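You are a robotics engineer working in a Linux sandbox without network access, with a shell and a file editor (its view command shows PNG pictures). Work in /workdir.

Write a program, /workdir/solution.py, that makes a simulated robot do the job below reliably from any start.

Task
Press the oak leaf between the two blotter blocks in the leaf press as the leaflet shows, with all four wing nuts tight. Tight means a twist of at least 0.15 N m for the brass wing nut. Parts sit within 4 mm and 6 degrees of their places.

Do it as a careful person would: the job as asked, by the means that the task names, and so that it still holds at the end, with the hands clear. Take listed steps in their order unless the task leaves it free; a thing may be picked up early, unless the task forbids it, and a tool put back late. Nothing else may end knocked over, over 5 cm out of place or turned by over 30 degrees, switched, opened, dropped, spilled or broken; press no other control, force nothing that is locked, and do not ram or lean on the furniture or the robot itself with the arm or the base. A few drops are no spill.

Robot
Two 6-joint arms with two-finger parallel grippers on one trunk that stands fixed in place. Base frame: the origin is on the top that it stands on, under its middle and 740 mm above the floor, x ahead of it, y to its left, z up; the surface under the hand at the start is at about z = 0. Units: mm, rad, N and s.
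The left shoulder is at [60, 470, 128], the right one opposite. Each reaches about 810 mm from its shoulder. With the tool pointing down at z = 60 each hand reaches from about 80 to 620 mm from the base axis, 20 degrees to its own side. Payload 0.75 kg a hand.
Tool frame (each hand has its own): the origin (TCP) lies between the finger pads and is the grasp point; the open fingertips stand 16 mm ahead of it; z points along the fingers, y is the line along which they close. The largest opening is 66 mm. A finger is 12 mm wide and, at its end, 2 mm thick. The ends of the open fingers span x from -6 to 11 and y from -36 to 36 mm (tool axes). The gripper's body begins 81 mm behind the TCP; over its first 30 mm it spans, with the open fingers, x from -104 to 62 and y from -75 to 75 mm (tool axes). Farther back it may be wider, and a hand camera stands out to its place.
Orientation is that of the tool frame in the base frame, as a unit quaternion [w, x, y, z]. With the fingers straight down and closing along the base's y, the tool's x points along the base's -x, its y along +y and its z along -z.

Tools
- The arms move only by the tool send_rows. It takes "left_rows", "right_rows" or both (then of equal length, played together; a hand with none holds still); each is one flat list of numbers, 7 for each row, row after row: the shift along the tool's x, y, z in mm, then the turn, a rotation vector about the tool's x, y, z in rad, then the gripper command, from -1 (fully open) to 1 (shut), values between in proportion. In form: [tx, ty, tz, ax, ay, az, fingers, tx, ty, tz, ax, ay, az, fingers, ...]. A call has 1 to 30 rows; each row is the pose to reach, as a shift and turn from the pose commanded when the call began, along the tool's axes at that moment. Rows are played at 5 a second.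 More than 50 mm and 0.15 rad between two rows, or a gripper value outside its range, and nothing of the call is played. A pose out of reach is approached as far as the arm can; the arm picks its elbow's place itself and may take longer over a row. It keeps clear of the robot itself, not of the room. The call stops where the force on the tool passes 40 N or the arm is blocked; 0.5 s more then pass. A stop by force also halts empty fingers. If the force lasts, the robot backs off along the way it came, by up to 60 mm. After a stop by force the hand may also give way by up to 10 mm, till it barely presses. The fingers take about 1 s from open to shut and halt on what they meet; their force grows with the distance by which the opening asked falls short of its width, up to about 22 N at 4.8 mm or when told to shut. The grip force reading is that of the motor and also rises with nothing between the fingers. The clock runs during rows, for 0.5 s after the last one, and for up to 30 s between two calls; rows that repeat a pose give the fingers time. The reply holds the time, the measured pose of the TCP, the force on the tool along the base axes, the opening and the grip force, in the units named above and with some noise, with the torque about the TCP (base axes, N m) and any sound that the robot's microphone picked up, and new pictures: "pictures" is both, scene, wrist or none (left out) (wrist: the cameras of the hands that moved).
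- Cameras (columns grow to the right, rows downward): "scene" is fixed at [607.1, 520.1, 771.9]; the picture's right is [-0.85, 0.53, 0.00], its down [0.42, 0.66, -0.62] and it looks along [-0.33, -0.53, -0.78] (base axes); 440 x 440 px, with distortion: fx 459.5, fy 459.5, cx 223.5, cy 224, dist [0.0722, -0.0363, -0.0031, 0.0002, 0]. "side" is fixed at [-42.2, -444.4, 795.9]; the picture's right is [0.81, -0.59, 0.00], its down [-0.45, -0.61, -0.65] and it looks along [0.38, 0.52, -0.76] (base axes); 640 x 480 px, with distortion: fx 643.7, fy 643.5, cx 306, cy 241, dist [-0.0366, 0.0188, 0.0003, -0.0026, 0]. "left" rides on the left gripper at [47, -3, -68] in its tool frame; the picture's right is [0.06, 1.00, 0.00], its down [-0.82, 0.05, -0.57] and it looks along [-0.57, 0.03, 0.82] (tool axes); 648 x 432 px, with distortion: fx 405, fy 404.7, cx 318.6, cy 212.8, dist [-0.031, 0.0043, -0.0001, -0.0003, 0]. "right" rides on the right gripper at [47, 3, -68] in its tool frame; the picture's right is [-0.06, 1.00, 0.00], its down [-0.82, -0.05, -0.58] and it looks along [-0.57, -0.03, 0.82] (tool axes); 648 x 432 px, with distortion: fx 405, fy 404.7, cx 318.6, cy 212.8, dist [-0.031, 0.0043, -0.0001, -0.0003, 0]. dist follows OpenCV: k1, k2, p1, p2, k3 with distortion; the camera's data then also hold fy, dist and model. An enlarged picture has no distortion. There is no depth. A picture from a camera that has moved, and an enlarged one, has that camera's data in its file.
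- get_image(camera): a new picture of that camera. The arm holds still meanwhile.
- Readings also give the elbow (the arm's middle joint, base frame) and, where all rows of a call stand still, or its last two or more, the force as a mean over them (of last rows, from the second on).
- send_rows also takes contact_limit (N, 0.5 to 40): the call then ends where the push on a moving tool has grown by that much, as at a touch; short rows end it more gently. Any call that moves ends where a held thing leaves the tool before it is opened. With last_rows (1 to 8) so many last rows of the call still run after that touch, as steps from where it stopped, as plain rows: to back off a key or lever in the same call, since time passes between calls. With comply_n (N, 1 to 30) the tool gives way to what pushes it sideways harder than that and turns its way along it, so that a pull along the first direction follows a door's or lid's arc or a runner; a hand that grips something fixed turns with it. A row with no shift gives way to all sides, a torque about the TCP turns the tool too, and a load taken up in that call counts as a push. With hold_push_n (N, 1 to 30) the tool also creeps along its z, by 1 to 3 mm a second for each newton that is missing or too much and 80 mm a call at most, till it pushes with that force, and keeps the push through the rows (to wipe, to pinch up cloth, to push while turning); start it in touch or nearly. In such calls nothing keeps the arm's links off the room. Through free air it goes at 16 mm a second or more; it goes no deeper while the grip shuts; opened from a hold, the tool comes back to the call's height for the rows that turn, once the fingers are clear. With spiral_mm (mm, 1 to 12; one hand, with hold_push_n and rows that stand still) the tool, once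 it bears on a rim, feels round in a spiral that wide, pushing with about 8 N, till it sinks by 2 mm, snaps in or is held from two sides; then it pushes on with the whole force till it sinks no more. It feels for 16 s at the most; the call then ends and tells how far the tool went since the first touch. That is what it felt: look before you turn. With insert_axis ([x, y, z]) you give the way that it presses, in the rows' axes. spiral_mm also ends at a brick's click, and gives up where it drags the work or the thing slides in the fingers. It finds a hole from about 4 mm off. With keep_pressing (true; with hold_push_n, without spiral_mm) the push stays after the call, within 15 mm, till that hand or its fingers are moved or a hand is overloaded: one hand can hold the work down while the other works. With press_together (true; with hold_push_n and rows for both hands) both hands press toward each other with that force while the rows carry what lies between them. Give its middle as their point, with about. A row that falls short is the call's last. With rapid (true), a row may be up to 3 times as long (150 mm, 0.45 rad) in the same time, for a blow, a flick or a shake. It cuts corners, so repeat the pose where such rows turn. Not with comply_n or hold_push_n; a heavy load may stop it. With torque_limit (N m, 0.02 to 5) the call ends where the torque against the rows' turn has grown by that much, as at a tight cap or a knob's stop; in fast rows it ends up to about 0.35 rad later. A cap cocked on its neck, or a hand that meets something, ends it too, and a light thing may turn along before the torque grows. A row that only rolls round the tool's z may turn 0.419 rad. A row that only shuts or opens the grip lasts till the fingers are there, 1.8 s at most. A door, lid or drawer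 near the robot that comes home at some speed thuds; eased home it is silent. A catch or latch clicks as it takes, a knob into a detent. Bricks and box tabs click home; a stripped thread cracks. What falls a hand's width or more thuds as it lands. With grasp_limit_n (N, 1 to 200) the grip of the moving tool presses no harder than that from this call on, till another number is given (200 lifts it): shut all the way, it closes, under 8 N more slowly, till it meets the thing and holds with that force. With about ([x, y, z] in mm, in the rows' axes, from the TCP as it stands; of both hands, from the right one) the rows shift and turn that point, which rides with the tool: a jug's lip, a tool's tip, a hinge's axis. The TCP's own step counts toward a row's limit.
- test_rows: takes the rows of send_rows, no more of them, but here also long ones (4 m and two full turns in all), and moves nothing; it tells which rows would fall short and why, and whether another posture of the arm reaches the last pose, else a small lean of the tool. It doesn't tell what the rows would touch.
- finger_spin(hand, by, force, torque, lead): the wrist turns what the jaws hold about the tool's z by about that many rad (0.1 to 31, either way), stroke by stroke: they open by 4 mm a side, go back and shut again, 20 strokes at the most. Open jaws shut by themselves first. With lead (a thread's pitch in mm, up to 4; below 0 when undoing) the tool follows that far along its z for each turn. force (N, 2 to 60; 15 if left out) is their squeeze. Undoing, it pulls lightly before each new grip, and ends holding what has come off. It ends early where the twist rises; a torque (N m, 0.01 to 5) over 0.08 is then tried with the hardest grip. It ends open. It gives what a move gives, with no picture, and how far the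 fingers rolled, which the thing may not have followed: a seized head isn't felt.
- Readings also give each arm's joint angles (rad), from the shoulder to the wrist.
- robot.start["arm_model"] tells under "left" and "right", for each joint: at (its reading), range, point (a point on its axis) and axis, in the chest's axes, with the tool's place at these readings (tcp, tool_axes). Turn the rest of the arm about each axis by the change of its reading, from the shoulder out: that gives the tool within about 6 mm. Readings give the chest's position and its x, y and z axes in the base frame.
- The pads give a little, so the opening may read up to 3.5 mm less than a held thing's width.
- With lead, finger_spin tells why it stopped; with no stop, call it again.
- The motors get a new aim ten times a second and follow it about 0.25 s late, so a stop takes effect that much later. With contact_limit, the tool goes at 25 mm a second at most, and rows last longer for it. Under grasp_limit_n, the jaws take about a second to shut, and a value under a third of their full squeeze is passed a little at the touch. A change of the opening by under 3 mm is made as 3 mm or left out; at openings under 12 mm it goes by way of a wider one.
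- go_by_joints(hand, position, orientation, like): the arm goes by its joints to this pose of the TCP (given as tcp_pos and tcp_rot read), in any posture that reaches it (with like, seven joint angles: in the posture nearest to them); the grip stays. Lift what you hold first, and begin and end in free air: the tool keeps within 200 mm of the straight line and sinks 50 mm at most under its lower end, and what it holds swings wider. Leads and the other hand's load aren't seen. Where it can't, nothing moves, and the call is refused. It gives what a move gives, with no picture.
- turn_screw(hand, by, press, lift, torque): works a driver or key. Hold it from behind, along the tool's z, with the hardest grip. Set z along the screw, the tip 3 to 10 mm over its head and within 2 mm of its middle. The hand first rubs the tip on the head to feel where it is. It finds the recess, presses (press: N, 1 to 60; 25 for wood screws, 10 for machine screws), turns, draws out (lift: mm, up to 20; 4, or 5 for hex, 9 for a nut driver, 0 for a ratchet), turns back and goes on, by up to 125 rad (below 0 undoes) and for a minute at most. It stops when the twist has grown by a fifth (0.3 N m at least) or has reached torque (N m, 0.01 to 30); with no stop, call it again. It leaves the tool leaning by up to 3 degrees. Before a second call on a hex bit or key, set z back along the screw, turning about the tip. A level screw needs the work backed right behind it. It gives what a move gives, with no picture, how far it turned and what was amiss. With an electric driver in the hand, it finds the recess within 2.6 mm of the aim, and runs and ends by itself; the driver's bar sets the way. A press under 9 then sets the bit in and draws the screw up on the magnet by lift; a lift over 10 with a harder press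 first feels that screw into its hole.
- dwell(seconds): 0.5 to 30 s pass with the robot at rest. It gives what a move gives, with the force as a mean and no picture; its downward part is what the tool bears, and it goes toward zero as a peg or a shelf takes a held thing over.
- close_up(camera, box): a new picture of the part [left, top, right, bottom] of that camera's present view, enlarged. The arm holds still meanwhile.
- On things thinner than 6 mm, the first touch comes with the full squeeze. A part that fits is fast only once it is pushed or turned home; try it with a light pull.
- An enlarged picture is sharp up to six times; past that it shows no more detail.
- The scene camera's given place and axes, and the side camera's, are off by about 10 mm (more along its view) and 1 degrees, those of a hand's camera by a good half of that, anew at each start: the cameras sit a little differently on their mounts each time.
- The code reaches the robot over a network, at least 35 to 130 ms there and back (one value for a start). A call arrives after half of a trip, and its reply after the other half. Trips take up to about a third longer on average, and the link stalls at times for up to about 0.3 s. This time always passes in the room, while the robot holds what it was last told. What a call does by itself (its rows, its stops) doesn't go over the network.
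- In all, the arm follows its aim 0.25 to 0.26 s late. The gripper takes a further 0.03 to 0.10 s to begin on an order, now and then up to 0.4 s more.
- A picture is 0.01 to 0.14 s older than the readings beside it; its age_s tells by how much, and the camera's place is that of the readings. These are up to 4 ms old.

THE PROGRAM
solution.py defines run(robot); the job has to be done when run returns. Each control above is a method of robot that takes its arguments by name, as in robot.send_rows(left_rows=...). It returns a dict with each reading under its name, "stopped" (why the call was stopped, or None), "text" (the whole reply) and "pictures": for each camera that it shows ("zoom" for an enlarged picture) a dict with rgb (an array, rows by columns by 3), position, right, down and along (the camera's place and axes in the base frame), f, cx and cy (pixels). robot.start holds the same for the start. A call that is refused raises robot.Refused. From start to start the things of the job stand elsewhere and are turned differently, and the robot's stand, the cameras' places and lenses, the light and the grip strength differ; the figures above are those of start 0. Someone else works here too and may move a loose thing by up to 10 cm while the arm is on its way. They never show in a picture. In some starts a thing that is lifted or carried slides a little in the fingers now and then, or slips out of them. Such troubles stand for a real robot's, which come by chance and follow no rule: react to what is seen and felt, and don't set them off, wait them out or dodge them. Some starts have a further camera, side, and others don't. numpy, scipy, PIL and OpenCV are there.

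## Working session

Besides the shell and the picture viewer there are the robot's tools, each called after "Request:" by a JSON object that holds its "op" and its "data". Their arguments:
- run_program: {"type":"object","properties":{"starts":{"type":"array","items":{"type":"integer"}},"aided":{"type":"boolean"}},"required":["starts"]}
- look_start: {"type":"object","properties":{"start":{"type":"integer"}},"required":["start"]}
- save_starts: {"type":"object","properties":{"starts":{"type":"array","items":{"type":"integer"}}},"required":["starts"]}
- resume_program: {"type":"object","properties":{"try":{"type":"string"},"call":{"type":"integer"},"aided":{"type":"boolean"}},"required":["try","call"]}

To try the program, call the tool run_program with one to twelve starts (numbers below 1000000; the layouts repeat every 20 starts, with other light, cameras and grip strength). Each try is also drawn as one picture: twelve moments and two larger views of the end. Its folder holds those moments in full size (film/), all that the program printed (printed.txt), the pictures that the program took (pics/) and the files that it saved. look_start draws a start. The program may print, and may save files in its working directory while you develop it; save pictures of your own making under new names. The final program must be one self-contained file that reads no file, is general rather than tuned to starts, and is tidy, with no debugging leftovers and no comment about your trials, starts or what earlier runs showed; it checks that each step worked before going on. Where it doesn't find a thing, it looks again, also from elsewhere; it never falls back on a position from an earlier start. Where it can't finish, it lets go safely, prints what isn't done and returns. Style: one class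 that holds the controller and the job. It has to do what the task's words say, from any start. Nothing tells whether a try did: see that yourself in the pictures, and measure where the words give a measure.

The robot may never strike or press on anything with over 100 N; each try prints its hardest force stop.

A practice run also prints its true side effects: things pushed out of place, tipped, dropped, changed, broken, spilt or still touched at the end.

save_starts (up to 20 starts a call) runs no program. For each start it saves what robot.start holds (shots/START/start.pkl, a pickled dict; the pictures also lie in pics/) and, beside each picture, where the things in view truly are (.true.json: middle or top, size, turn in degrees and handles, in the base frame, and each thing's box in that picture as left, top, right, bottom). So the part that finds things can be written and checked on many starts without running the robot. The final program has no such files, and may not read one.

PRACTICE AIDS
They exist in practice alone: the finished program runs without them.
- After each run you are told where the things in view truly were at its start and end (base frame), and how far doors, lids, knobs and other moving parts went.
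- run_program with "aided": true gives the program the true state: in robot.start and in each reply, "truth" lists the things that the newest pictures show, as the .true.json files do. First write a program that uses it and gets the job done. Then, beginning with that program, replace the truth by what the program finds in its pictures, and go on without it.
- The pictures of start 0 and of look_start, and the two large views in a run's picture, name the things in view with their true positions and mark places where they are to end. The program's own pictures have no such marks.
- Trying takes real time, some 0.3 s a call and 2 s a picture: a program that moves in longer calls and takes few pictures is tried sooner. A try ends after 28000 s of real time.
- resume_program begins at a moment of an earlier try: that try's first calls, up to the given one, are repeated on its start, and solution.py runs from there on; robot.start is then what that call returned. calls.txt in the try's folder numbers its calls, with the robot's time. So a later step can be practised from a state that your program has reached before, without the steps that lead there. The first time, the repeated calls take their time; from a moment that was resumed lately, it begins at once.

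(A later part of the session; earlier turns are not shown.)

```bash
cd /workdir && cat p3_models.py p4_space.py
```

```text
# ---------------------------------------------------------------------------------- parts
# A flat part's frame lies in the middle of its top face, x along its length. A nut's frame lies
# in the middle of its boss's top face, x along its wings and z the way they point.

BOARD_TOP, BASE_TOP = 9., 30.
STUDS = rectangle(89, 39)
STUD_HEIGHT, STUD_RADIUS, HOLE_RADIUS = 41.5, 3., 3.75
PLATE_THICKNESS, BLOTTER_THICKNESS, BASE_THICKNESS = 14., 9., 21.
BOSS_RADIUS, BOSS_HEIGHT, BORE_RADIUS, WING_HALF = 7.5, 10., 3.4, 1.8
WING_TIP = 5.5  # the height of the flats at the wings' ends
WING = np.array([(6.9, -7), (12.2, -4.4), (17.5, 1.8), (17.9, 3.7), (17.9, 7.4), (17, 9.7),
                 (14.7, 10.8), (11, 10.8), (9.6, 9.6), (5.7, 0)])
KNOB_HEIGHT = 23.
KNOB = np.array([(15.6 * np.cos(a), KNOB_HEIGHT + 10.3 * np.sin(a)) for a in np.linspace(-1.2, 1.2, 7)])
LEAF = np.array([(-55.7, 1), (-46, 6.8), (-40, 9.6), (-34, 11), (-30, 10.3), (-28, 9), (-20, 15.5),
                 (-12.5, 19.8), (-7, 21), (-2, 19.5), (1, 16.5), (2, 14.3), (10, 21.8), (15, 25),
                 (19.5, 26.1), (24, 24.5), (28, 20), (29.8, 15.2), (35, 21), (41.5, 23.2), (47, 21),
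                 (52, 15.5), (55.4, 9.5), (58, 11), (62, 9.7), (66, 5), (67.5, 0)]) * 1.01 - [5.65, 0]
WIDE_LOBES, NARROW_LOBES = (13.9, 0, -1), (-12.6, 0, -1)  # where the leaf can be gripped


def slab_edges(half_length, half_width, thickness, eye):
    """A slab's top edges that face away from the eye, those that face it, and its visible feet."""
    far, near = [np.zeros((0, 6))], [np.zeros((0, 6))]
    corners = rectangle(half_length, half_width)
    for a, b in zip(corners, np.roll(corners, -1, 0)):
        (far if np.cross(b - a, eye - a)[2] > 0 else near).append(along([a, b], 4, False)[1:-1])
    near = np.vstack(near)
    return np.vstack(far), near, near - [0, 0, thickness, 0, 0, 0]


def stud_edges(eye, lowest):
    sides = []
    for stud in STUDS:
        aside = np.cross([0, 0, 1], eye - stud)
        aside *= STUD_RADIUS / norm(aside)
        low, high = stud + [0, 0, lowest], stud + [0, 0, STUD_HEIGHT - 2]
        sides += [along([low + aside, high + aside], 3, False),
                  along([high - aside, low - aside], 3, False)]
    return np.vstack(sides)


def base_model(eye):
    far, _, _ = slab_edges(105, 55, BASE_THICKNESS, eye)
    return [(along(rectangle(76.2, 30.3), 4), "line", (1, 0, 0), .06),
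            (far, "step", (0, 1, 0), .03), (stud_edges(eye, 6), "step", (.2, -1, -1), .08)]


def blotter_model(eye):
    far, near, feet = slab_edges(74, 28, BLOTTER_THICKNESS, eye)
    return [(far, "step", (1, -.5, -.5), .15), (near, "step", (1, 0, 0), .08),
            (feet, "step", (.3, -1, -1), .15)]


def leaf_model(eye):
    outline = np.vstack([LEAF * [1, -1], LEAF[-2::-1]])
    edges = along(np.c_[outline, np.full(len(outline), -.5)], 2)
    return [(edges[::2], "step", (0, 1, .3), .08), (edges[1::2], "any", (.5, 1, 1), .07)]


def plate_model(eye):
    far, near, _ = slab_edges(105, 55, PLATE_THICKNESS, eye)
    holes = np.vstack([along(circle(HOLE_RADIUS, 0, stud), 1.6) for stud in STUDS])
    return [(far, "any", (.5, 1, 1), .05), (near, "step", (1, 0, 0), .15),
            (holes, "step", (-1, 0, 0), .25), (knob_edges(eye), "any", (.5, 1, 1), .15)]


def knob_edges(eye):
    return silhouette([np.vstack([circle(*ring) for ring in KNOB])], eye, 3)


def stud_model(eye):
    """A stud above the top plate, in the frame of its tip."""
    stud = np.vstack([circle(STUD_RADIUS, -.4), circle(STUD_RADIUS, -7)])
    return [(silhouette([stud], eye, .8), "step", (.2, -1, -1), .08)]


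def nut_solids():
    boss = np.vstack([circle(BOSS_RADIUS, 0), circle(BOSS_RADIUS, -BOSS_HEIGHT)])
    wing = np.vstack([np.insert(WING, 1, y, axis=1) for y in (WING_HALF, -WING_HALF)])
    return [boss, wing, wing * [-1, 1, 1]]


NUT = nut_solids()
NUT_POINTS = np.vstack(NUT)


def nut_model(eye):
    edges, rise = [silhouette(NUT, eye, 1.2)], eye[2] / norm(eye)
    if rise > .6 or rise < -.4:
        edges.append(along(circle(BORE_RADIUS, 0 if rise > 0 else -BOSS_HEIGHT), 1.2))
    return [(np.vstack(edges), "any", (.6, 1, 1), .15)]


def nut_poses(x, y, floor):
    """The ways in which a nut can stand or lie around this point."""
    poses = [level(x, y, floor + BOSS_HEIGHT, yaw) for yaw in np.arange(18) * np.pi / 18]
    for pitch, height in ((90, 7.3), (110, 6.8)):
        poses += [level(x, y, floor + height, yaw) @ turn(x=np.radians(pitch))
                  for yaw in np.arange(30) * np.pi / 15]
    return poses


def finger_model(gap):
    """The outline of the fingers' ends, in the tool frame, as the hand's own camera sees it."""
    corners = np.array([[16.8, 16.5, -19], [9.6, 1.65, 16], [9.6, 0, 16], [-.4, 0, 16],
                        [-13.1, 3.5, -19]]) + [0, gap / 2, 0]
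    samples = np.vstack([along(corners, 1.2, False), along(corners[::-1] * [1, -1, 1], 1.2, False)])
    return lambda eye: [(samples, "step", (-1, 0, 0), .15)]


def box_points(half_length, half_width, thickness):
    rim = along(rectangle(half_length, half_width), 20)[:, :3]
    rim = np.vstack([rim, rectangle(half_length, half_width)])
    return np.vstack([rim, rim - [0, 0, thickness]])


def make_part(name, model, points, gaps, squeeze, weight=0., **more):
    """`points` span its body, and the fingers close on it to a width between the two `gaps`."""
    return SimpleNamespace(name=name, model=model, points=points, thickness=-points[:, 2].min(),
                           gaps=gaps, squeeze=squeeze, weight=weight, T=None, misses=0, **more)


def make_blotter(name):
    return make_part(name, blotter_model, box_points(74, 28, BLOTTER_THICKNESS), (52, 59), 10,
                     rest=30, period=np.pi, handle=(0, 0, -2), depth=4.5)


def make_leaf():
    return make_part("leaf", leaf_model, box_points(62, 26, 2), (38, 55), 10,
                     rest=23, period=2 * np.pi, handle=WIDE_LOBES, depth=5.5)


def make_plate():
    return make_part("top plate", plate_model, box_points(105, 55, PLATE_THICKNESS), (27, 34), 200, 1.4,
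                     rest=33, period=np.pi, handle=(0, 0, KNOB_HEIGHT), depth=8)


def make_nut(T):
    nut = make_part("wing nut", nut_model, NUT_POINTS, (33.5, 37.5), 15)
    nut.T, nut.seen = T, False
    return nut


def grasp(point, yaw, lean, depth, aside=3.):
    """The tool's pose with a point `depth` behind the fingers' ends and `aside` towards the camera."""
    return level(*point, yaw) @ DOWN @ turn(y=lean) @ shift(-aside, 0, depth - 16)

# ---------------------------------------------------------------------------------- space

MIDDLE = [(290, 30), (250, 110), (300, -70), (390, 50), (200, 0)]  # where to look for the press
SIDE = [(320, 250), (240, 250), (420, 270), (320, 140), (320, 370)]  # and for parts, on the left
STAGES = [(x, y) for x in (-45, 0, 45) for y in (-38, 38)] + [(-85, 0), (85, 0)]  # on the top plate


def finger_solids(gap):
    """The corners of both fingers in the tool frame."""
    finger = np.array([[9.6, 0, 16], [-.4, 0, 16], [9.6, 1.7, 16], [-.4, 1.7, 16], [23, 29, -50],
                       [-24, 29, -50], [-24, 6.5, -50], [23, 6.5, -50]]) + [0, gap / 2, 0]
    return [finger, finger * [1, -1, 1]]


@lru_cache
def hand_points(gap):
    """Points on the outside of the hand, in the tool frame."""
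    points = [along(rectangle(83, 75, z) - [21, 0, 0], 20)[:, :3] for z in (-81, -130)]
    points += [rectangle(14, 14, -64) + [54, 0, 0], circle(50, -200)]
    for finger in finger_solids(gap):
        points += [np.linspace(finger[i], finger[j], 14) for i, j in ((0, 7), (1, 6), (2, 4), (3, 5))]
    return np.vstack(points)
```

```bash
cd /workdir && cat p5_control.py
```

```text
class Trouble(Exception):
    """A step did not work."""


class LeafPress:
    """The controller of both arms and the job."""

    def __init__(self, robot):
        self.robot = robot
        self.arms = self.left, self.right = [make_arm(name, robot.start) for name in ("left", "right")]
        self.calibrated = False
        self.base = None  # the pose of the press base
        self.stack = []  # the flat parts that are in the press
        self.loose = []  # the nuts that were seen lying about
        self.mounted = {}  # for each stud with a nut, the nut's pose in the base's frame
        self.wall = 465.  # the leaflet's foot is beyond this x

    # ------------------------------------------------------------------------- controller

    def tool(self, arm):
        """The true pose of the tool."""
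        return forward(arm, arm.q + arm.offset)

    def read(self, reply, arm):
        w, *xyz = reply[arm.name + "_tcp_rot"]
        T = pose(reply[arm.name + "_tcp_pos"], Rotation.from_quat([*xyz, w]).as_matrix())
        arm.q = inverse(arm, T, np.array(reply[arm.name + "_joint angles"])[JOINTS])
        arm.gap = reply[arm.name + "_finger_gap"]
        return reply

    def anchor(self, arm):
        """Command a known pose that keeps the arm where it is, for later rows to count from."""
        arm.command = arm.q + droop(arm, arm.q)[0]
        T = forward(arm, arm.command)
        *xyz, w = Rotation.from_matrix(T[:3, :3]).as_quat().tolist()
        self.read(self.robot.go_by_joints(hand=arm.name, position=T[:3, 3].tolist(), orientation=[w, *xyz],
                                          like=np.insert(arm.command, 2, 0).tolist()), arm)

    def play(self, arm, rows, **options):
        """Send rows of a shift, a turn and the fingers' opening, and tell why they stopped."""
        rows = np.array(rows, float)
        rows[:, 6] = np.clip((33 - rows[:, 6]) / 33.8, -1, 1)
        reply = self.robot.send_rows(**{arm.name + "_rows": rows.ravel().tolist()}, **options)
        return self.read(reply, arm)["stopped"]

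    def send(self, arm, commands, **options):
        """Send joint commands as rows, with more rows in between where a step is too long."""
        chain = [arm.command]
        for command in commands:
            step = untwist(inv(forward(arm, chain[-1])) @ forward(arm, command))
            count = int(max(norm(step[:3]) / 46, norm(step[3:]) / .14)) + 1
            chain += list(np.linspace(chain[-1], command, count + 1)[1:])
        for first in range(1, len(chain), 30):
            origin, part = inv(forward(arm, arm.command)), chain[first:first + 30]
            stopped = self.play(arm, [[*untwist(origin @ forward(arm, command)), arm.opening]
                                      for command in part], **options)
            if stopped:
                raise Trouble(f"the {arm.name} arm was stopped: {stopped}")
            arm.command = part[-1]

    def move(self, arm, *goals, speed=1.):
        """Go along straight lines through these true poses, making up for the joints' friction."""
        held, slack = arm.q + arm.offset, arm.command - arm.q - droop(arm, arm.q)[0]
        commands = []
        for q in route(arm, held, goals, speed):
            middle, band = droop(arm, q)
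            moving = abs(q - held) > 1.5e-3
            slack = np.where(moving, np.sign(q - held) * band, np.clip(slack, -band, band))
            held = np.where(moving, q, held)
            commands.append(q - arm.offset + middle + slack)
        arm.parked = False
        self.send(arm, commands)

    def roll(self, arm, angle, step=.4, **options):
        """Turn the hand about its own axis, and tell whether it was stopped."""
        angles = np.linspace(0, angle, int(abs(angle) / step) + 2)[1:]
        stopped = self.play(arm, [[0, 0, 0, 0, 0, a, arm.opening] for a in angles], **options)
        arm.command = arm.command + angle * ROLL
        if stopped:
            self.anchor(arm)
        return stopped

    def lift(self, arm, height, speed=.5):
        self.move(arm, shift(z=height) @ self.tool(arm), speed=speed)

    def trim(self, arm, goal, tolerance):
        """Take out the last millimetres sideways with the wrist, whose joints stick least."""
        def miss(q):
            T = forward(arm, q + arm.offset)
            return np.r_[goal[:2, 3] - T[:2, 3], 60 * yaw_of(goal @ inv(T))]

        command = arm.q + droop(arm, arm.q)[0]
        for attempt in range(5):
            error = miss(arm.q)
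            if attempt and norm(error) < tolerance:
                break
            J = np.transpose([error - miss(arm.q + d) for d in np.eye(6)[3:] * 1e-4]) / 1e-4
            command = command + np.r_[0, 0, 0, np.linalg.solve(J.T @ J + 100 * np.eye(3), J.T @ error)]
            self.send(arm, [command])
            self.send(arm, [command] * 2)

    def approach(self, arm, goal, tolerance=.5):
        """Come down to a pose slowly and exactly."""
        if self.tool(arm)[2, 3] > goal[2, 3] + 22:
            self.move(arm, shift(z=14) @ goal)
        self.move(arm, goal, speed=.3)
        if tolerance:
            self.trim(arm, goal, tolerance)

    def set_gap(self, arm, opening, **options):
        arm.opening = opening
        self.send(arm, [arm.command] * 2, **options)

    # ------------------------------------------------------------------------- free space

    def top(self):
        """The pose of the uppermost face in the press."""
        return self.base @ shift(z=sum(part.thickness for part in self.stack))

    def closed(self):
        return any(part.model is plate_model for part in self.stack)

    def tip(self, stud):
        return apply(self.base, STUDS[stud] + [0, 0, STUD_HEIGHT])

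    def posts(self):
        """The top and the radius of everything that sticks up."""
        nuts = [nut.T for nut in self.loose] + [self.base @ T for T in self.mounted.values()]
        posts = [(self.tip(stud), STUD_RADIUS) for stud in range(4)]
        posts += [(T[:3, 3] + [0, 0, 11], 18) for T in nuts]
        return posts + [(apply(self.top(), [0, 0, KNOB_HEIGHT + 10]), 16)] * self.closed()

    def clear(self, T, gap, margin=0., floor=BOARD_TOP, load=np.zeros((0, 3))):
        """Whether a hand at T and its load keep off the floor, the press, the leaflet and the pole."""
        points = np.vstack([hand_points(gap), load])
        margin = margin + .05 * np.maximum(16 - points[:, 2], 0)
        points = apply(T, points)
        x, y, z = points.T
        hits = [z - margin < floor, x - .7 * z > self.wall, np.hypot(x, y) < 70]
        if self.base is not None:
            local = apply(inv(self.top()), points)
            hits.append((np.c_[abs(local[:, :2]) - [105, 55], local[:, 2]].max(1) < margin))
            hits += [np.maximum(np.hypot(x - top[0], y - top[1]) - radius, z - top[2]) < margin + 2
                     for top, radius in self.posts()]
        return not np.any(hits)

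    def travel(self, arm, goal):
        """Go to a pose, as low over the things on the way as is safe."""
        for other in self.arms:
            if other is not arm and not other.parked:
                self.park(other)
        self.cross(arm, goal)

    def cross(self, arm, goal):
        here = self.tool(arm)
        load = apply(arm.load.held, arm.load.points) if arm.load else np.zeros((0, 3))
        for height in range(60, 200, 12):
            up, over = (shift(z=max(height - T[2, 3], 0)) @ T for T in (here, goal))
            if all(self.clear(forward(arm, q), arm.gap, 11, 36, load)
                   for q in route(arm, inverse(arm, up, arm.q), [over], 1.5)):
                break
        self.move(arm, *[T for T, end in ((up, here), (over, goal)) if T[2, 3] > end[2, 3] + 2], goal)

    def park(self, arm):
        self.cross(arm, level(270, 340 * arm.side, 200, 0) @ DOWN)
        arm.parked = True

    # ---------------------------------------------------------------------------- looking

    def aim(self, view):
        """Put a view where the calibration says that its camera was."""
        view.tool = forward(view.arm, view.q + view.arm.offset)
        view.T = view.tool @ view.arm.camera
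        return view

    def look(self, arm):
        """A view of the hand's camera, with the fingers masked."""
        view = make_view(self.robot.get_image(camera=arm.name)["pictures"][arm.name])
        axes = (view.T @ inv(arm.mount))[:3, :3]  # given more finely than in the arm's readings
        arm.q = inverse(arm, pose(forward(arm, arm.q)[:3, 3], axes), arm.q)
        view.arm, view.q = arm, arm.q
        self.aim(view)
        return hide(view, *apply(view.tool, finger_solids(arm.gap)))

    def viewpoints(self, arm, point, distance):
        """The tool poses in reach from which the camera has this point in the middle of its view."""
        poses = []
        for yaw in np.arange(0, 2 * np.pi, np.pi / 12):
            for pitch in np.radians([-10, 0, 10, 20, 35]):
                T = level(*point, yaw) @ DOWN @ turn(y=pitch)
                T = T @ shift(*-apply(arm.camera, [0, 0, distance]))
                if stretch(arm, T) < 580 and strain(arm, T)[1] < np.inf and self.clear(T, 66, floor=110):
                    poses.append(T)
        return poses

    def overlook(self, arm, point, distance):
        """Look at a point as steeply from above as the arm can."""
        def cost(T):
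            q, awkward = strain(arm, T)
            return 6 * (T @ arm.camera)[2, 2] + .5 * awkward + .15 * norm(q - arm.q)

        poses = self.viewpoints(arm, point, distance)
        if poses:
            self.travel(arm, min(poses, key=cost))
        if arm.gap < 60:
            self.set_gap(arm, OPEN)
        return self.look(arm)

    # ------------------------------------------------------------------------ calibration

    def fit_fingers(self, arm):
        """Measure where the camera sits by how it sees its own fingers."""
        self.anchor(arm)
        self.set_gap(arm, OPEN)
        view = make_view(self.robot.get_image(camera=arm.name)["pictures"][arm.name])
        tool = forward(arm, arm.q)
        arm.mount = inv(tool) @ view.T
        found = best(fit([view], finger_model(arm.gap), tool, [10, 10, 12, .008, .008, .008],
                         (40, 30, 20, 12, 6, 4, 3), tool @ shift(*d))
                     for d in product((-10, 0, 10), (-8, 0, 8), (-16, -5, 5, 16)))
        if found.share < .75:
            raise Trouble(f"the {arm.name} camera does not see its fingers")
        arm.fingers_seen = inv(view.T) @ found.T, whitener(found, [.1, .1, .2, .002, .002, .002])
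        arm.camera = inv(arm.fingers_seen[0])

    def sight_base(self, view, guesses):
        """The view with the base's pose as its camera sees it, in a list that may be empty."""
        found = best(fit([view], base_model, guess, [15, 15, 15, .08, .08, .1], WIDE) for guess in guesses)
        if found is None or found.share < .8 or found.support < 110:
            return []
        if self.base is None:
            self.base = level(*found.T[:2, 3], BASE_TOP, yaw_of(found.T))
        return [(view, inv(view.T) @ found.T, whitener(found, [.3, .3, .4, .002, .002, .0015]))]

    def base_candidates(self, view):
        guesses = candidates(view, base_model, BASE_TOP, 3)
        return guesses if self.base is None else [same_way(T, self.base) for T in guesses] + [self.base]

    def calibrate(self, sightings):
        """Fit the joints' offsets, the cameras' mounts and the base's pose to views of the base."""
        spread = np.r_[np.tile([.03, .008, .008, .05, .05, .05, 9, 9, 9, .01, .01, .01], 2), 50, 50, 1, 1]
        guess = level(*self.base[:2, 3], BASE_TOP, yaw_of(self.base))

        def residuals(x):
            for arm, values in zip(self.arms, x[:24].reshape(2, 12)):
                arm.offset, arm.camera = values[:6], arm.mount @ twist(values[6:])
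            self.base = guess @ level(*x[24:])
            return np.concatenate(
                [x / spread]
                + [arm.fingers_seen[1] @ untwist(arm.camera @ arm.fingers_seen[0]) for arm in self.arms]
                + [weights @ untwist(inv(self.base) @ self.aim(view).T @ seen)
                   for view, seen, weights in sightings])

        x = least_squares(residuals, np.zeros(len(spread)), x_scale=spread, max_nfev=8).x
        return residuals(least_squares(residuals, x, x_scale=spread, loss="soft_l1", f_scale=2,
                                       max_nfev=8).x)

    def survey(self):
        """Find the base and calibrate both arms on it."""
        self.base, sightings = None, []
        for arm in self.arms:
            self.fit_fingers(arm)
        for place in MIDDLE:
            if not sightings:
                view = self.overlook(self.left, (*place, BASE_TOP), 330)
                sightings = self.sight_base(view, self.base_candidates(view))
        if not sightings:
            raise Trouble("the press base was not found")
        views = [view]
        for arm in (self.right, self.left):
            poses = self.viewpoints(arm, self.base[:3, 3], 260)
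            if not poses:
                raise Trouble("the press base is out of reach")
            joints = np.array([strain(arm, T)[0] for T in poses]) * [1, 1, 1, 2, 2, 1]
            chosen = [np.argmin(abs(joints[:, 3]) + abs(joints[:, 5]))]
            while len(chosen) < 5:
                chosen.append(norm(joints[:, None] - joints[chosen], axis=2).min(1).argmax())
            for k in sorted(chosen, key=lambda k: joints[k, 5] * -np.sign(arm.q[5])):
                self.travel(arm, poses[k])
                views.append(self.look(arm))
                sightings += self.sight_base(views[-1], self.base_candidates(views[-1]))
        LOG("misfit0", np.sqrt(np.mean(self.calibrate(sightings)**2)), len(sightings), show(self.base))
        sightings = sum((self.sight_base(self.aim(view), [self.base]) for view in views), [])
        misfit = np.sqrt(np.mean(self.calibrate(sightings)**2))
        LOG("misfit", misfit, len(sightings), show(self.base))
        if misfit > 1.5 or min(sum(view.arm is arm for view, _, _ in sightings) for arm in self.arms) < 4:
            raise Trouble("the views of the press base do not agree")
        self.calibrated, self.origin = True, self.base[:2, 3]
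```

```bash
cd /workdir && cat p6_job.py
```

```text
    # --------------------------------------------------------------------------- handling

    def floor(self, point):
        """The height of what lies under a point."""
        inside = (abs(apply(inv(self.base), point)[:2]) < [105, 55]).all()
        return self.top()[2, 3] if inside else BOARD_TOP

    def take(self, arm, part, grip):
        """Pick up a part from right above it."""
        narrow = getattr(part, "handle", None) is NARROW_LOBES
        self.set_gap(arm, 54 if narrow else min(part.gaps[1] + 8, OPEN))
        self.approach(arm, part.T @ grip, .7)
        if part.model is leaf_model and part.T[2, 3] < self.floor(part.T[:3, 3]) + 7:
            self.send(arm, [inverse(arm, shift(z=-5) @ forward(arm, arm.command), arm.command)] * 3)
        LOG(" at", untwist(inv(part.T @ grip) @ self.tool(arm))[:3])
        self.set_gap(arm, SHUT, grasp_limit_n=part.squeeze)
        if not part.gaps[0] < arm.gap < part.gaps[1]:
            raise Trouble(f"the fingers missed the {part.name} (opening {arm.gap})")
        part.held, arm.load = inv(self.tool(arm)) @ part.T, part
        self.lift(arm, 22)

    def inspect(self, arm):
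        """Measure how the load sits in the fingers, and return the view of all else."""
        view, part = self.look(arm), arm.load
        guess = view.tool @ part.held
        found = best(fit([view], part.model, guess, [3, 3, 2, .06, .06, .06], WIDE, shift(x, y) @ guess)
                     for x, y in product((-3, 0, 3), repeat=2))
        LOG(" held", part.name, round(found.share, 2), untwist(inv(guess) @ found.T) * [1, 1, 1, 57, 57, 57], arm.gap)
        if found.share < .35 or not part.gaps[0] < arm.gap < part.gaps[1]:
            raise Trouble(f"the {part.name} has slipped")
        part.held = inv(view.tool) @ found.T
        return hide(view, apply(found.T, part.points))

    def release(self, arm, height):
        """Open the fingers a little and take the hand up."""
        arm.load = None
        gap = arm.gap
        for more in (4.5, 11):  # in two steps, as a light part may spring aside
            self.set_gap(arm, min(gap + more, OPEN), grasp_limit_n=200)
        self.lift(arm, 12, .3)
        self.lift(arm, height - 12, 1)

    def recover(self):
        """Put what is still held back where it was taken, and take the hands away."""
        for arm in self.arms:
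            if not arm.parked:
                self.anchor(arm)
                part = arm.load
                if part and arm.gap > part.gaps[0] - 8:
                    self.lift(arm, 40)
                    self.cross(arm, shift(z=25) @ part.T @ inv(part.held))
                    self.approach(arm, shift(z=2) @ part.T @ inv(part.held), 1)
                self.release(arm, 40)
                self.park(arm)

    # -------------------------------------------------------------------------- the press

    def fit_press(self, view, base):
        """Fit the press as it is now to a view, beginning with the base at this pose."""
        rise = inv(self.base) @ self.top()
        if self.closed():
            model, covers = plate_model, [apply(base @ T, NUT_POINTS) for T in self.mounted.values()]
        else:
            model, covers = base_model, [apply(base @ rise, box_points(74, 28, rise[2, 3]))] * bool(self.stack)
            rise = np.eye(4)
        found = fit([hide(view, *covers)], model, base @ rise, [5, 5, 3, .01, .01, .04], WIDE)
        found.T = levelled(found.T) @ inv(rise)
        return found

    def refit_press(self, view, support=30):
        found = self.fit_press(view, self.base)
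        LOG(" press", round(found.share, 2), round(found.support), untwist(inv(self.base) @ found.T)[[0, 1, 2, 5]] * [1, 1, 1, 57])
        if found.share < .42 or found.support < support:
            raise Trouble("the press is not where it was")
        self.base = found.T

    def find_press(self, arm):
        """Find the press again, which may have been moved."""
        model, z = (plate_model, self.top()[2, 3]) if self.closed() else (base_model, BASE_TOP)
        for place in [self.base[:2, 3]] + MIDDLE:
            view = self.overlook(arm, (*place, z), 270)
            fits = [self.fit_press(view, self.base)]
            if fits[0].share < .75:
                fits += [self.fit_press(view, shift(z=self.base[2, 3] - z) @ same_way(guess, self.base))
                         for guess in candidates(view, model, z, 4)]
            found = best(fits)
            LOG(" find press", round(found.share, 2), round(found.support), show(found.T))
            if found.share > .6 and found.support > 80:
                self.base = found.T
                return
        raise Trouble("the press was not found")

    # ------------------------------------------------------------------------- flat parts

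    def find(self, arm, part):
        """Search for a flat part, first where it was last seen."""
        places = [(x, y * arm.side, part.rest) for x, y in SIDE]
        if part.T is not None:
            places = [part.T[:3, 3], self.top()[:3, 3]] + places
        whole = sum(len(group[0]) for group in part.model(np.array([0, 0, 1e4])))
        for place in places:
            view = self.overlook(arm, place, 300)
            fits = [fit([view], part.model, guess, [8, 8, 8, .04, .04, .08])
                    for guess in candidates(view, part.model, place[2] - 2, 4, part.period)]
            fits = [found for found in fits if found.share > .75 and found.support > .5 * whole
                    and found.T[2, 3] > self.floor(found.T[:3, 3]) + part.thickness - 6]
            if fits:
                T = best(fits).T
                part.T = levelled(T) if tilt_of(T) < .18 else T
                LOG(part.name, show(T))
                return
        raise Trouble(f"the {part.name} was not found")

    def plan_carry(self, arm, part):
        """The best grip, in the part's frame, and the best way round for it on the stack."""
        if part.model is leaf_model:  # on a blotter, only the narrow lobes leave room for the fingers
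            part.handle = NARROW_LOBES if self.floor(part.T[:3, 3]) > BASE_TOP + 5 else WIDE_LOBES
        plans, room = [], apply(part.T, part.handle)[2] - self.floor(part.T[:3, 3])
        for yaw in np.arange(0, 2 * np.pi, np.pi / 12 if part.model is plate_model else np.pi):
            for lean in np.radians([0, 10, -10, 20, -20, 30, -30, 38]):
                grip = grasp(part.handle, yaw, lean, np.clip(room + 1, 2, part.depth), 4)
                for place in (shift(z=part.thickness), level(0, 0, part.thickness, np.pi)):
                    poses = [shift(z=z) @ T @ grip for T in (part.T, self.top() @ place) for z in (7, 40)]
                    cost = sum(strain(arm, T)[1] for T in poses) + 8 * abs(lean) + abs(np.sin(yaw))
                    if cost < np.inf and all(self.clear(T, 66, -3, 0) for T in poses):
                        plans.append((cost, grip, place))
        if not plans:
            raise Trouble(f"the {part.name} or its place is out of reach")
        return min(plans, key=lambda plan: plan[0])[1:]

    def fetch(self, arm, part):
        """Pick up a flat part, and tell its place on the stack."""
        self.find(arm, part)
        grip, place = self.plan_carry(arm, part)
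        self.travel(arm, shift(z=45) @ part.T @ grip)
        found = fit([self.look(arm)], part.model, part.T, [5, 5, 2, .015, .015, .05], WIDE)
        LOG(" refit", round(found.share, 2), round(found.support), untwist(inv(part.T) @ found.T) * [1, 1, 1, 57, 57, 57])
        if found.share < .6:
            raise Trouble(f"the {part.name} has moved")
        part.T = levelled(found.T) if tilt_of(found.T) < .18 else found.T
        self.take(arm, part, grip)
        return place

    def check(self, arm, part, place):
        """Look at a part that was put down, and add it to the stack if it sits well."""
        part.T = self.top() @ place
        self.set_gap(arm, OPEN)
        view = self.look(arm)
        found = fit([view], part.model, part.T, [4, 4, 3, .01, .01, .05], WIDE)
        self.refit_press(hide(view, apply(found.T, part.points)))
        error = untwist(inv(self.top() @ place) @ found.T)
        LOG(" check", round(found.share, 2), error[[0, 1, 2, 5]] * [1, 1, 1, 57])
        part.misses += 1
        if found.share < .6 or norm(error[:2]) > min(1.8 + .5 * part.misses, 3.5) or abs(error[5]) > .07:
            raise Trouble(f"the {part.name} does not sit in its place")
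        self.stack.append(part)

    def lay(self, part):
        """Lay a blotter or the leaf on the stack."""
        arm = self.left
        place = self.fetch(arm, part)
        self.wall = max(self.wall, min(part.T[0, 3] + 65, 510))
        over = shift(z=self.tip(0)[2] + 16 - self.top()[2, 3]) @ self.top() @ place @ inv(part.held)
        aside = self.base[:2, 1] * np.sign(self.base[:2, 1] @ (arm.shoulder - self.base[:3, 3])[:2])
        self.travel(arm, shift(*55 * aside) @ over)
        found = self.fit_press(self.inspect(arm), self.base)
        LOG(" aside", round(found.share, 2), round(found.support), untwist(inv(self.base) @ found.T)[[0, 1, 5]] * [1, 1, 57])
        if found.share < .4 or norm(found.T[:3, 3] - self.base[:3, 3]) > 8:
            raise Trouble("the press is not where it was")
        self.move(arm, over, shift(z=13) @ self.top() @ place @ inv(part.held), speed=.7)
        self.refit_press(self.inspect(arm))
        lowest = apply(inv(part.held), np.vstack(finger_solids(arm.gap)))[:, 2].min()
        goal = shift(z=2 + max(-lowest - part.thickness, 0)) @ self.top() @ place
        self.approach(arm, goal @ inv(part.held))
        LOG(" put", untwist(inv(goal) @ self.tool(arm) @ part.held) * [1, 1, 1, 57, 57, 57])
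        self.release(arm, 55)
        self.check(arm, part, place)

    def close(self, plate):
        """Lower the top plate over the studs."""
        arm = self.right
        self.find_press(arm)
        place = self.fetch(arm, plate)
        seat, studs = self.top() @ place, self.tip(0)[2] - self.top()[2, 3]
        self.travel(arm, shift(z=studs + 16) @ seat @ inv(plate.held))
        self.inspect(arm)
        self.approach(arm, shift(z=studs + 5) @ seat @ inv(plate.held), .4)
        LOG(" over", untwist(inv(seat) @ self.tool(arm) @ plate.held) * [1, 1, 1, 57, 57, 57])
        self.lift(arm, -10, .15)
        LOG(" in", untwist(inv(seat) @ self.tool(arm) @ plate.held) * [1, 1, 1, 57, 57, 57])
        self.move(arm, shift(z=1.5) @ seat @ inv(plate.held), speed=.15)
        error = untwist(inv(seat) @ self.tool(arm) @ plate.held)
        LOG(" seat", error * [1, 1, 1, 57, 57, 57])
        if error[2] > 7:
            raise Trouble("the top plate did not go over the studs")
        self.release(arm, 50)
        plate.T = seat
        found = fit([self.overlook(arm, seat[:3, 3], 250)], plate_model, seat, [4, 4, 4, .04, .04, .04], WIDE)
        error = untwist(inv(seat) @ found.T)
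        LOG(" plate", round(found.share, 2), error * [1, 1, 1, 57, 57, 57])
        if found.share < .55 or abs(error[2]) > 4 or tilt_of(found.T) > .06:
            raise Trouble("the top plate does not lie flat on the blotter")
        self.stack.append(plate)
        self.base = level(*found.T[:2, 3], self.base[2, 3], yaw_of(found.T @ inv(place)))
```

```bash
cd /workdir && cat p7_nuts.py; cat dev/tail_dev.py; cat dev/tail_a.py; cat dev/build.py
```

```text
    # ------------------------------------------------------------------------------ reach

    def reach(self, arm, point):
        """How far the arm has to stretch to turn a nut at a point."""
        return stretch(arm, level(*point[:2], 97, 0) @ DOWN)

    def arm_for(self, stud):
        """The arm that works at a stud: the right one, by the nuts, unless it is too far."""
        left, right = (self.reach(arm, self.tip(stud)) for arm in self.arms)
        return self.right if right < max(left, 578) else self.left

    def farthest(self, base):
        return max(min(self.reach(arm, point) for arm in self.arms) for point in apply(base, STUDS))

    def draw_near(self):
        """Pull the press a little towards the robot, by a stud, so that the hands reach all studs."""
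        shifts = [np.array([x, y, 0.]) for x, y in product(range(-42, 1, 2), range(-20, 21, 2))]
        shifts = [d for d in shifts if norm(self.base[:2, 3] + d[:2] - self.origin) < 43]
        pull = min(shifts, key=lambda d: max(self.farthest(shift(*d) @ self.base) - 581, 0) + .05 * norm(d))
        studs = [stud for stud in range(4) if stud not in self.mounted]
        if norm(pull) < 4 or not studs:
            raise Trouble("a stud is out of reach")
        stud = max(studs, key=lambda stud: pull @ self.tip(stud))
        point = self.tip(stud) * [1, 1, 0] + [0, 0, self.top()[2, 3] + 6]
        arm = min(self.arms, key=lambda arm: self.reach(arm, point))
        grip = min((grasp(point, np.arctan2(d[1], d[0]), 0, 4) for d in (pull, -pull)),
                   key=lambda T: strain(arm, T)[1])
        LOG("pull", pull, stud, arm.name, self.farthest(self.base))
        self.travel(arm, shift(z=50) @ grip)
        self.set_gap(arm, 30)
        self.approach(arm, grip, 1)
        self.set_gap(arm, SHUT, grasp_limit_n=200)
        if not 2 < arm.gap < 9:
            raise Trouble("the fingers missed the stud")
        goal = aim = shift(*pull) @ self.tool(arm)
        for _ in range(3):
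            self.move(arm, aim, speed=.25)
            short = (goal[:3, 3] - self.tool(arm)[:3, 3]) * [1, 1, 0]
            LOG(" short", short)
            aim = shift(*short) @ aim
            if norm(short) < 3:
                break
        self.base = shift(*pull - short) @ self.base
        self.send(arm, [arm.q + droop(arm, arm.q)[0]] * 2)
        self.release(arm, 50)
        self.find_press(arm)

    # ------------------------------------------------------------------------- loose nuts

    def fit_nut(self, view, point, floor):
        """The pose of the nut that stands or lies near a point, if there is one."""
        guesses = solid_candidates(view, nut_model, point, nut_poses(*point[:2], floor), 10, 3)
        found = best(fit([view], nut_model, guess, [2, 2, 2, .15, .15, .15], (6, 4, 3, 3))
                     for score, guess in guesses if score > .55)
        LOG(*(("  nut?", round(guesses[0][0], 2), round(found.share, 2), show(found.T)) if found else ()))
        if found is None or found.share < .65:
            return None
        return levelled(found.T) if tilt_of(found.T) < .2 else found.T

    def find_nuts(self):
        """Search for the nuts that are not on a stud."""
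        places = [(self.right, (x, -y)) for x, y in [(385, 230)] + SIDE]
        places += [(arm, place) for place in [self.base[:2, 3]] + MIDDLE for arm in self.arms]
        places += [(self.left, place) for place in SIDE]
        for arm, place in places:
            view = self.overlook(arm, (*place, BOARD_TOP), 270)
            for floor in (BOARD_TOP, self.top()[2, 3]):
                points = [point for point in spots(view, floor + 8) if self.floor(point) == floor]
                for point in points[:10]:
                    T = self.fit_nut(view, point, floor)
                    if T is not None and all(norm(T[:2, 3] - top[:2]) > radius for top, radius in self.posts()):
                        self.loose.append(make_nut(T))
            if self.loose:
                return
        raise Trouble("a wing nut was not found")

    def plan_pick(self, arm, T, pitches):
        """The best grip on a nut's wing tips, in its frame, with one of these turns about the wings."""
        plans, lying = [], tilt_of(T) > .8
        for yaw, pitch in product((np.pi / 2, -np.pi / 2), np.radians(pitches)):
            grip = grasp((0, 0, WING_TIP), yaw, pitch, *((4.5, 3) if lying else (6.5, 1)))
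            lean = np.pi - tilt_of(T @ grip)
            cost = (strain(arm, T @ grip)[1] + strain(arm, shift(z=30) @ T @ grip)[1] + (lean / .4)**2
                    + (pitch / (.8 if pitch < 0 else .5))**2)
            if cost < np.inf and lean < .6 and self.clear(T @ grip, 46, -2, BOARD_TOP - 10):
                plans.append((cost, grip))
        return min(plans, key=lambda plan: plan[0], default=(np.inf, None))

    def pick_nut(self, arm, nut, pitches):
        """Pick up a nut by its wing tips, after a close look."""
        for _ in range(3):
            grip = self.plan_pick(arm, nut.T, pitches)[1]
            if grip is None:
                raise Trouble("a wing nut lies out of reach")
            over = shift(z=32) @ nut.T @ grip
            if norm(untwist(inv(self.tool(arm)) @ over) / [12, 12, 12, .3, .3, .3]) < 1 and nut.seen:
                self.take(arm, nut, grip)
                return
            self.travel(arm, over)
            self.set_gap(arm, OPEN)
            floor = self.floor(nut.T[:3, 3])
            T = self.fit_nut(self.look(arm), np.r_[nut.T[:2, 3], floor + 8], floor)
            if T is None:
                break
            nut.T, nut.seen = same_way(T, nut.T), True
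        raise Trouble("a wing nut is not where it was")

    def plan_put(self, arm, nut):
        """The best pose for the held nut on the top plate, from where it can go on a stud."""
        plans = []
        for spot in STAGES:
            for yaw in np.arange(0, 2 * np.pi, np.pi / 12):
                upright = self.top() @ level(*spot, BOSS_HEIGHT, yaw)
                onward = min(self.plan_pick(other, upright, [0])[0] + 3 * (other is self.right)
                             for other in self.needed())
                if onward == np.inf or any(norm(upright[:2, 3] - top[:2]) < radius + 20
                                           for top, radius in self.posts()):
                    continue
                for tilt in np.radians([0, 10, -10, 20, -20]):
                    goal = shift(z=BOSS_RADIUS * abs(np.sin(tilt))) @ upright @ turn(x=tilt)
                    T = goal @ inv(nut.held)
                    cost = onward + strain(arm, T)[1] + strain(arm, shift(z=30) @ T)[1] + (tilt / .15)**2
                    if cost < np.inf and self.clear(T, 48, 2):
                        plans.append((cost, goal, upright))
        if not plans:
            raise Trouble("there is no room to stand a wing nut on the top plate")
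        return min(plans, key=lambda plan: plan[0])[1:]

    def needed(self):
        """The arms that have a stud left without a nut."""
        return [arm for arm in self.arms
                if any(self.arm_for(stud) is arm for stud in range(4) if stud not in self.mounted)]

    def stand_nut(self, arm, nut):
        """Stand a nut on the top plate, wings up."""
        self.pick_nut(arm, nut, range(-120, 91, 10))
        self.inspect(arm)
        goal, upright = self.plan_put(arm, nut)
        LOG(" stand", show(goal), show(goal @ inv(nut.held)), strain(arm, goal @ inv(nut.held)))
        self.travel(arm, shift(z=25) @ goal @ inv(nut.held))
        self.inspect(arm)
        self.approach(arm, goal @ inv(nut.held), 1)
        LOG(" put", untwist(inv(goal) @ self.tool(arm) @ nut.held) * [1, 1, 1, 57, 57, 57])
        self.release(arm, 40)
        self.loose.append(make_nut(upright))

    def add_nut(self):
        """Take the next nut a step further: stand it on the top plate, or start it on a stud."""
        if not self.loose:
            self.find_nuts()
        nut = max(self.loose, key=lambda nut: 3 * (nut.T[2, 3] > BASE_TOP) + tilt_of(nut.T))
        self.loose = [other for other in self.loose if other is not nut]
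        ready = [arm for arm in self.needed()
                 if tilt_of(nut.T) < .3 and self.plan_pick(arm, nut.T, [0])[0] < np.inf]
        LOG("nut", show(nut.T), [arm.name for arm in ready])
        if ready:
            self.start_nut(ready[0], nut)
        else:
            self.stand_nut(min(self.arms, key=lambda arm: self.reach(arm, nut.T[:3, 3])), nut)

    # ---------------------------------------------------------------------- nuts on studs

    def upright(self, arm, point, roll):
        """The tool's pose straight down at a point, with the last joint at this angle."""
        T = shift(*point) @ DOWN
        return T @ turn(z=roll - strain(arm, T)[0][5])

    def start_nut(self, arm, nut):
        """Set a nut on a stud and give it its first turn."""
        stud = max((stud for stud in range(4) if stud not in self.mounted and self.arm_for(stud) is arm),
                   key=lambda stud: self.reach(arm, self.tip(stud)))
        self.pick_nut(arm, nut, [0])
        self.inspect(arm)

        def over(tip, height):
            return self.upright(arm, tip + [0, 0, height], -2.6) @ shift(*-apply(nut.held, [0, 0, -BOSS_HEIGHT]))

        self.travel(arm, over(self.tip(stud), 30))
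        view = self.inspect(arm)
        if tilt_of(nut.held @ DOWN) > .14:
            raise Trouble("a wing nut sits askew in the fingers")
        self.refit_press(view, 12)
        found = fit([view], stud_model, shift(*self.tip(stud)), [1.5, 1.5, .3, .001, .001, .001], (8, 6, 4, 3))
        LOG(" stud", stud, round(found.share, 2), found.T[:3, 3] - self.tip(stud))
        if found.share < .45:
            raise Trouble("the press is not where it was")
        tip = found.T[:3, 3]
        self.approach(arm, over(tip, 3.5), .4)
        self.lift(arm, -7, .2)
        LOG(" on", apply(self.tool(arm) @ nut.held, [0, 0, -10]) - tip)
        arm.load = None
        self.mounted[stud] = inv(self.base) @ level(*tip[:2], tip[2] + BOSS_HEIGHT, 0)
        self.roll(arm, 5.2, .3)
        LOG(" rolled", apply(self.tool(arm) @ nut.held, [0, 0, -10]) - tip, arm.gap)
        self.last = stud, tip, nut
import pickle,os,time,json
np.set_printoptions(precision=2,suppress=True,linewidth=180)
_fit=fit; FITS=[]
def fit(views,model,*a,**k):
    r=_fit(views,model,*a,**k)
    for v in views: v.__dict__.setdefault('fits',[]).append((inv(v.T)@r.T,model,r.share,r.support))
    return r
def draw(v,name):
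    im=(v.rgb[:,:,::-1]*(.85+.15*v.free[...,None])).astype(np.uint8).copy(); best={}
    for f in getattr(v,'fits',[]):
        c=(v.T@f[0])[:2,3]; k=[k for k in best if k[0]==f[1].__name__ and norm(np.array(k[1])-c)<25]
        k=k[0] if k else (f[1].__name__,tuple(c))
        if k not in best or f[3]>best[k][3]*.9: best[k]=f
    for i,((C,model,share,sup),col) in enumerate(zip(best.values(),[(255,0,0),(0,0,255),(0,160,0),(255,0,255)]*19)):
        T=v.T@C
        for E,*_ in model(apply(inv(T),v.T[:3,3])):
            for u in project(v,apply(T,E[:,:3])).clip(-999,9999): cv2.circle(im,tuple(np.round(u*16).astype(int)),12,col,-1,cv2.LINE_AA,4)
        cv2.putText(im,'%s %.2f %d'%(model.__name__[:-6],share,sup),(5,40+18*i),0,.5,col,1,cv2.LINE_AA)
    cv2.putText(im,name,(5,20),0,.6,(0,255,255),2)
    cv2.imwrite(name+'.jpg',im)
class Counter:
    def __init__(s,r): s.r=r; s.start=r.start; s.Refused=r.Refused; s.n=0; s.t=0; s.log=open('texts.txt','w')
    def __getattr__(s,k):
        def f(**kw):
            s.n+=1; r=getattr(s.r,k)(**kw); s.t=r.get('time',s.t); s.last=r
            print('##',s.n,k,{a:b for a,b in kw.items() if 'rows' not in a},[len(b)//7 for a,b in kw.items() if '_rows' in a and a!='last_rows'],'\n'+'\n'.join(l for l in r['text'].splitlines() if not l.startswith(('chest','left_elbow','right_elbow'))),file=s.log,flush=True)
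            return r
        return f
class Pick(pickle.Pickler):
    def persistent_id(s,o): return o.__name__ if type(o)==type(draw) and o.__name__ in globals() else None
class Unpick(pickle.Unpickler):
    def persistent_load(s,n): return globals()[n]
class Dev(LeafPress):
    def __init__(s,robot):
        s.views=[]; super().__init__(Counter(robot))
    def look(s,*a,**k):
        v=super().look(*a,**k); v.fits=[]; v.name='v%03d'%s.robot.n; s.flush(3); s.views.append(v); return v
    def flush(s,keep=0):
        while len(s.views)>keep:
            v=s.views.pop(0); draw(v,v.name)
            d={k:x for k,x in v.__dict__.items() if k in('K','T','rgb','free','tool','q')}; d['arm']=v.arm.name
            if KEEP: np.savez_compressed(v.name+'.npz',**d)
    def save(s,name):
        st={k:v for k,v in s.__dict__.items() if k not in('robot','views')}; st['n']=s.robot.n; st['start']=s.robot.start
        p=Pick(open(name+'.pkl','wb')); p.dump(st); del p; print('saved',name,'call',s.robot.n,'t',s.robot.t)
    @classmethod
    def load(cls,robot,f):
        s=cls.__new__(cls); st=Unpick(open('/workdir/runs/'+f+'.pkl','rb')).load(); s.robot=Counter(robot); s.robot.n=st.pop('n'); s.robot.start=st.pop('start'); s.views=[]; s.__dict__.update(st); return s
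KEEP=True
def show(T): return np.r_[T[:3,3],np.degrees([yaw_of(T),tilt_of(T)])]

def LOG(*a):
    if a: print(*a,flush=True)
def run(robot):
    J=Dev.load(robot,'032_start4/started'); arm=J.right
    stud,tip,nut=J.last
    N=[J.tool(arm)@nut.held]
    def st(tag,r=None):
        r=J.robot.last
        print(tag,'t',r['time'],apply(inv(J.tool(arm)),apply(N[0],[0,0,WING_TIP])),'q5 %.2f'%arm.q[5],arm.gap,r['right_finger_force'],r['right_force'],r['right_wrist_torque'][2],r['stopped'])
    def see():
        v=J.look(arm); g=level(*N[0][:3,3],yaw_of(v.tool@DOWN)+np.pi/2)
        f=best(fit([v],nut_model,shift(z=z)@g,[3,3,3,.03,.03,.3],WIDE) for z in (-3,0,3)); N[0]=levelled(f.T)
        print('  see',round(f.share,2),show(f.T)-[*tip+[0,0,10],0,0],round(np.degrees(wrap(yaw_of(f.T)-yaw_of(g),np.pi))),'in tool',apply(inv(v.tool),apply(f.T,[0,0,WING_TIP])))
    def centre():
        T=N[0]; g=min((grasp(apply(T,(0,0,WING_TIP)),yaw_of(T)+a,0,7,0) for a in (np.pi/2,-np.pi/2)),key=lambda g:abs(strain(arm,g)[0][5]-arm.q[5]))
        J.approach(arm,g,.6)
    try:
        J.set_gap(arm,46,grasp_limit_n=200); see()
        J.roll(arm,-np.pi); see(); centre(); see()
        J.set_gap(arm,31); J.roll(arm,1.6-arm.q[5],.3,torque_limit=.15); st('turn')
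        for k in range(14):
            J.set_gap(arm,46); J.roll(arm,-np.pi); see()
            if k%3==2: centre()
            J.set_gap(arm,31); s=J.roll(arm,np.pi,.3,torque_limit=.15); st('turn')
            if s: break
        J.last=stud,tip,nut,N[0]
        J.save('seated')
    except Trouble as e: print('TROUBLE',e,J.robot.n)
    finally: J.flush()
import sys,glob
s=''.join(open(f).read() for f in sorted(glob.glob('/workdir/p[0-9]_*.py')))
for t in sys.argv[1:]: s+='\n\n'+open(t).read()
open('/workdir/solution.py','w').write(s); compile(s,'solution.py','exec'); print(len(s.splitlines()),'lines')
```

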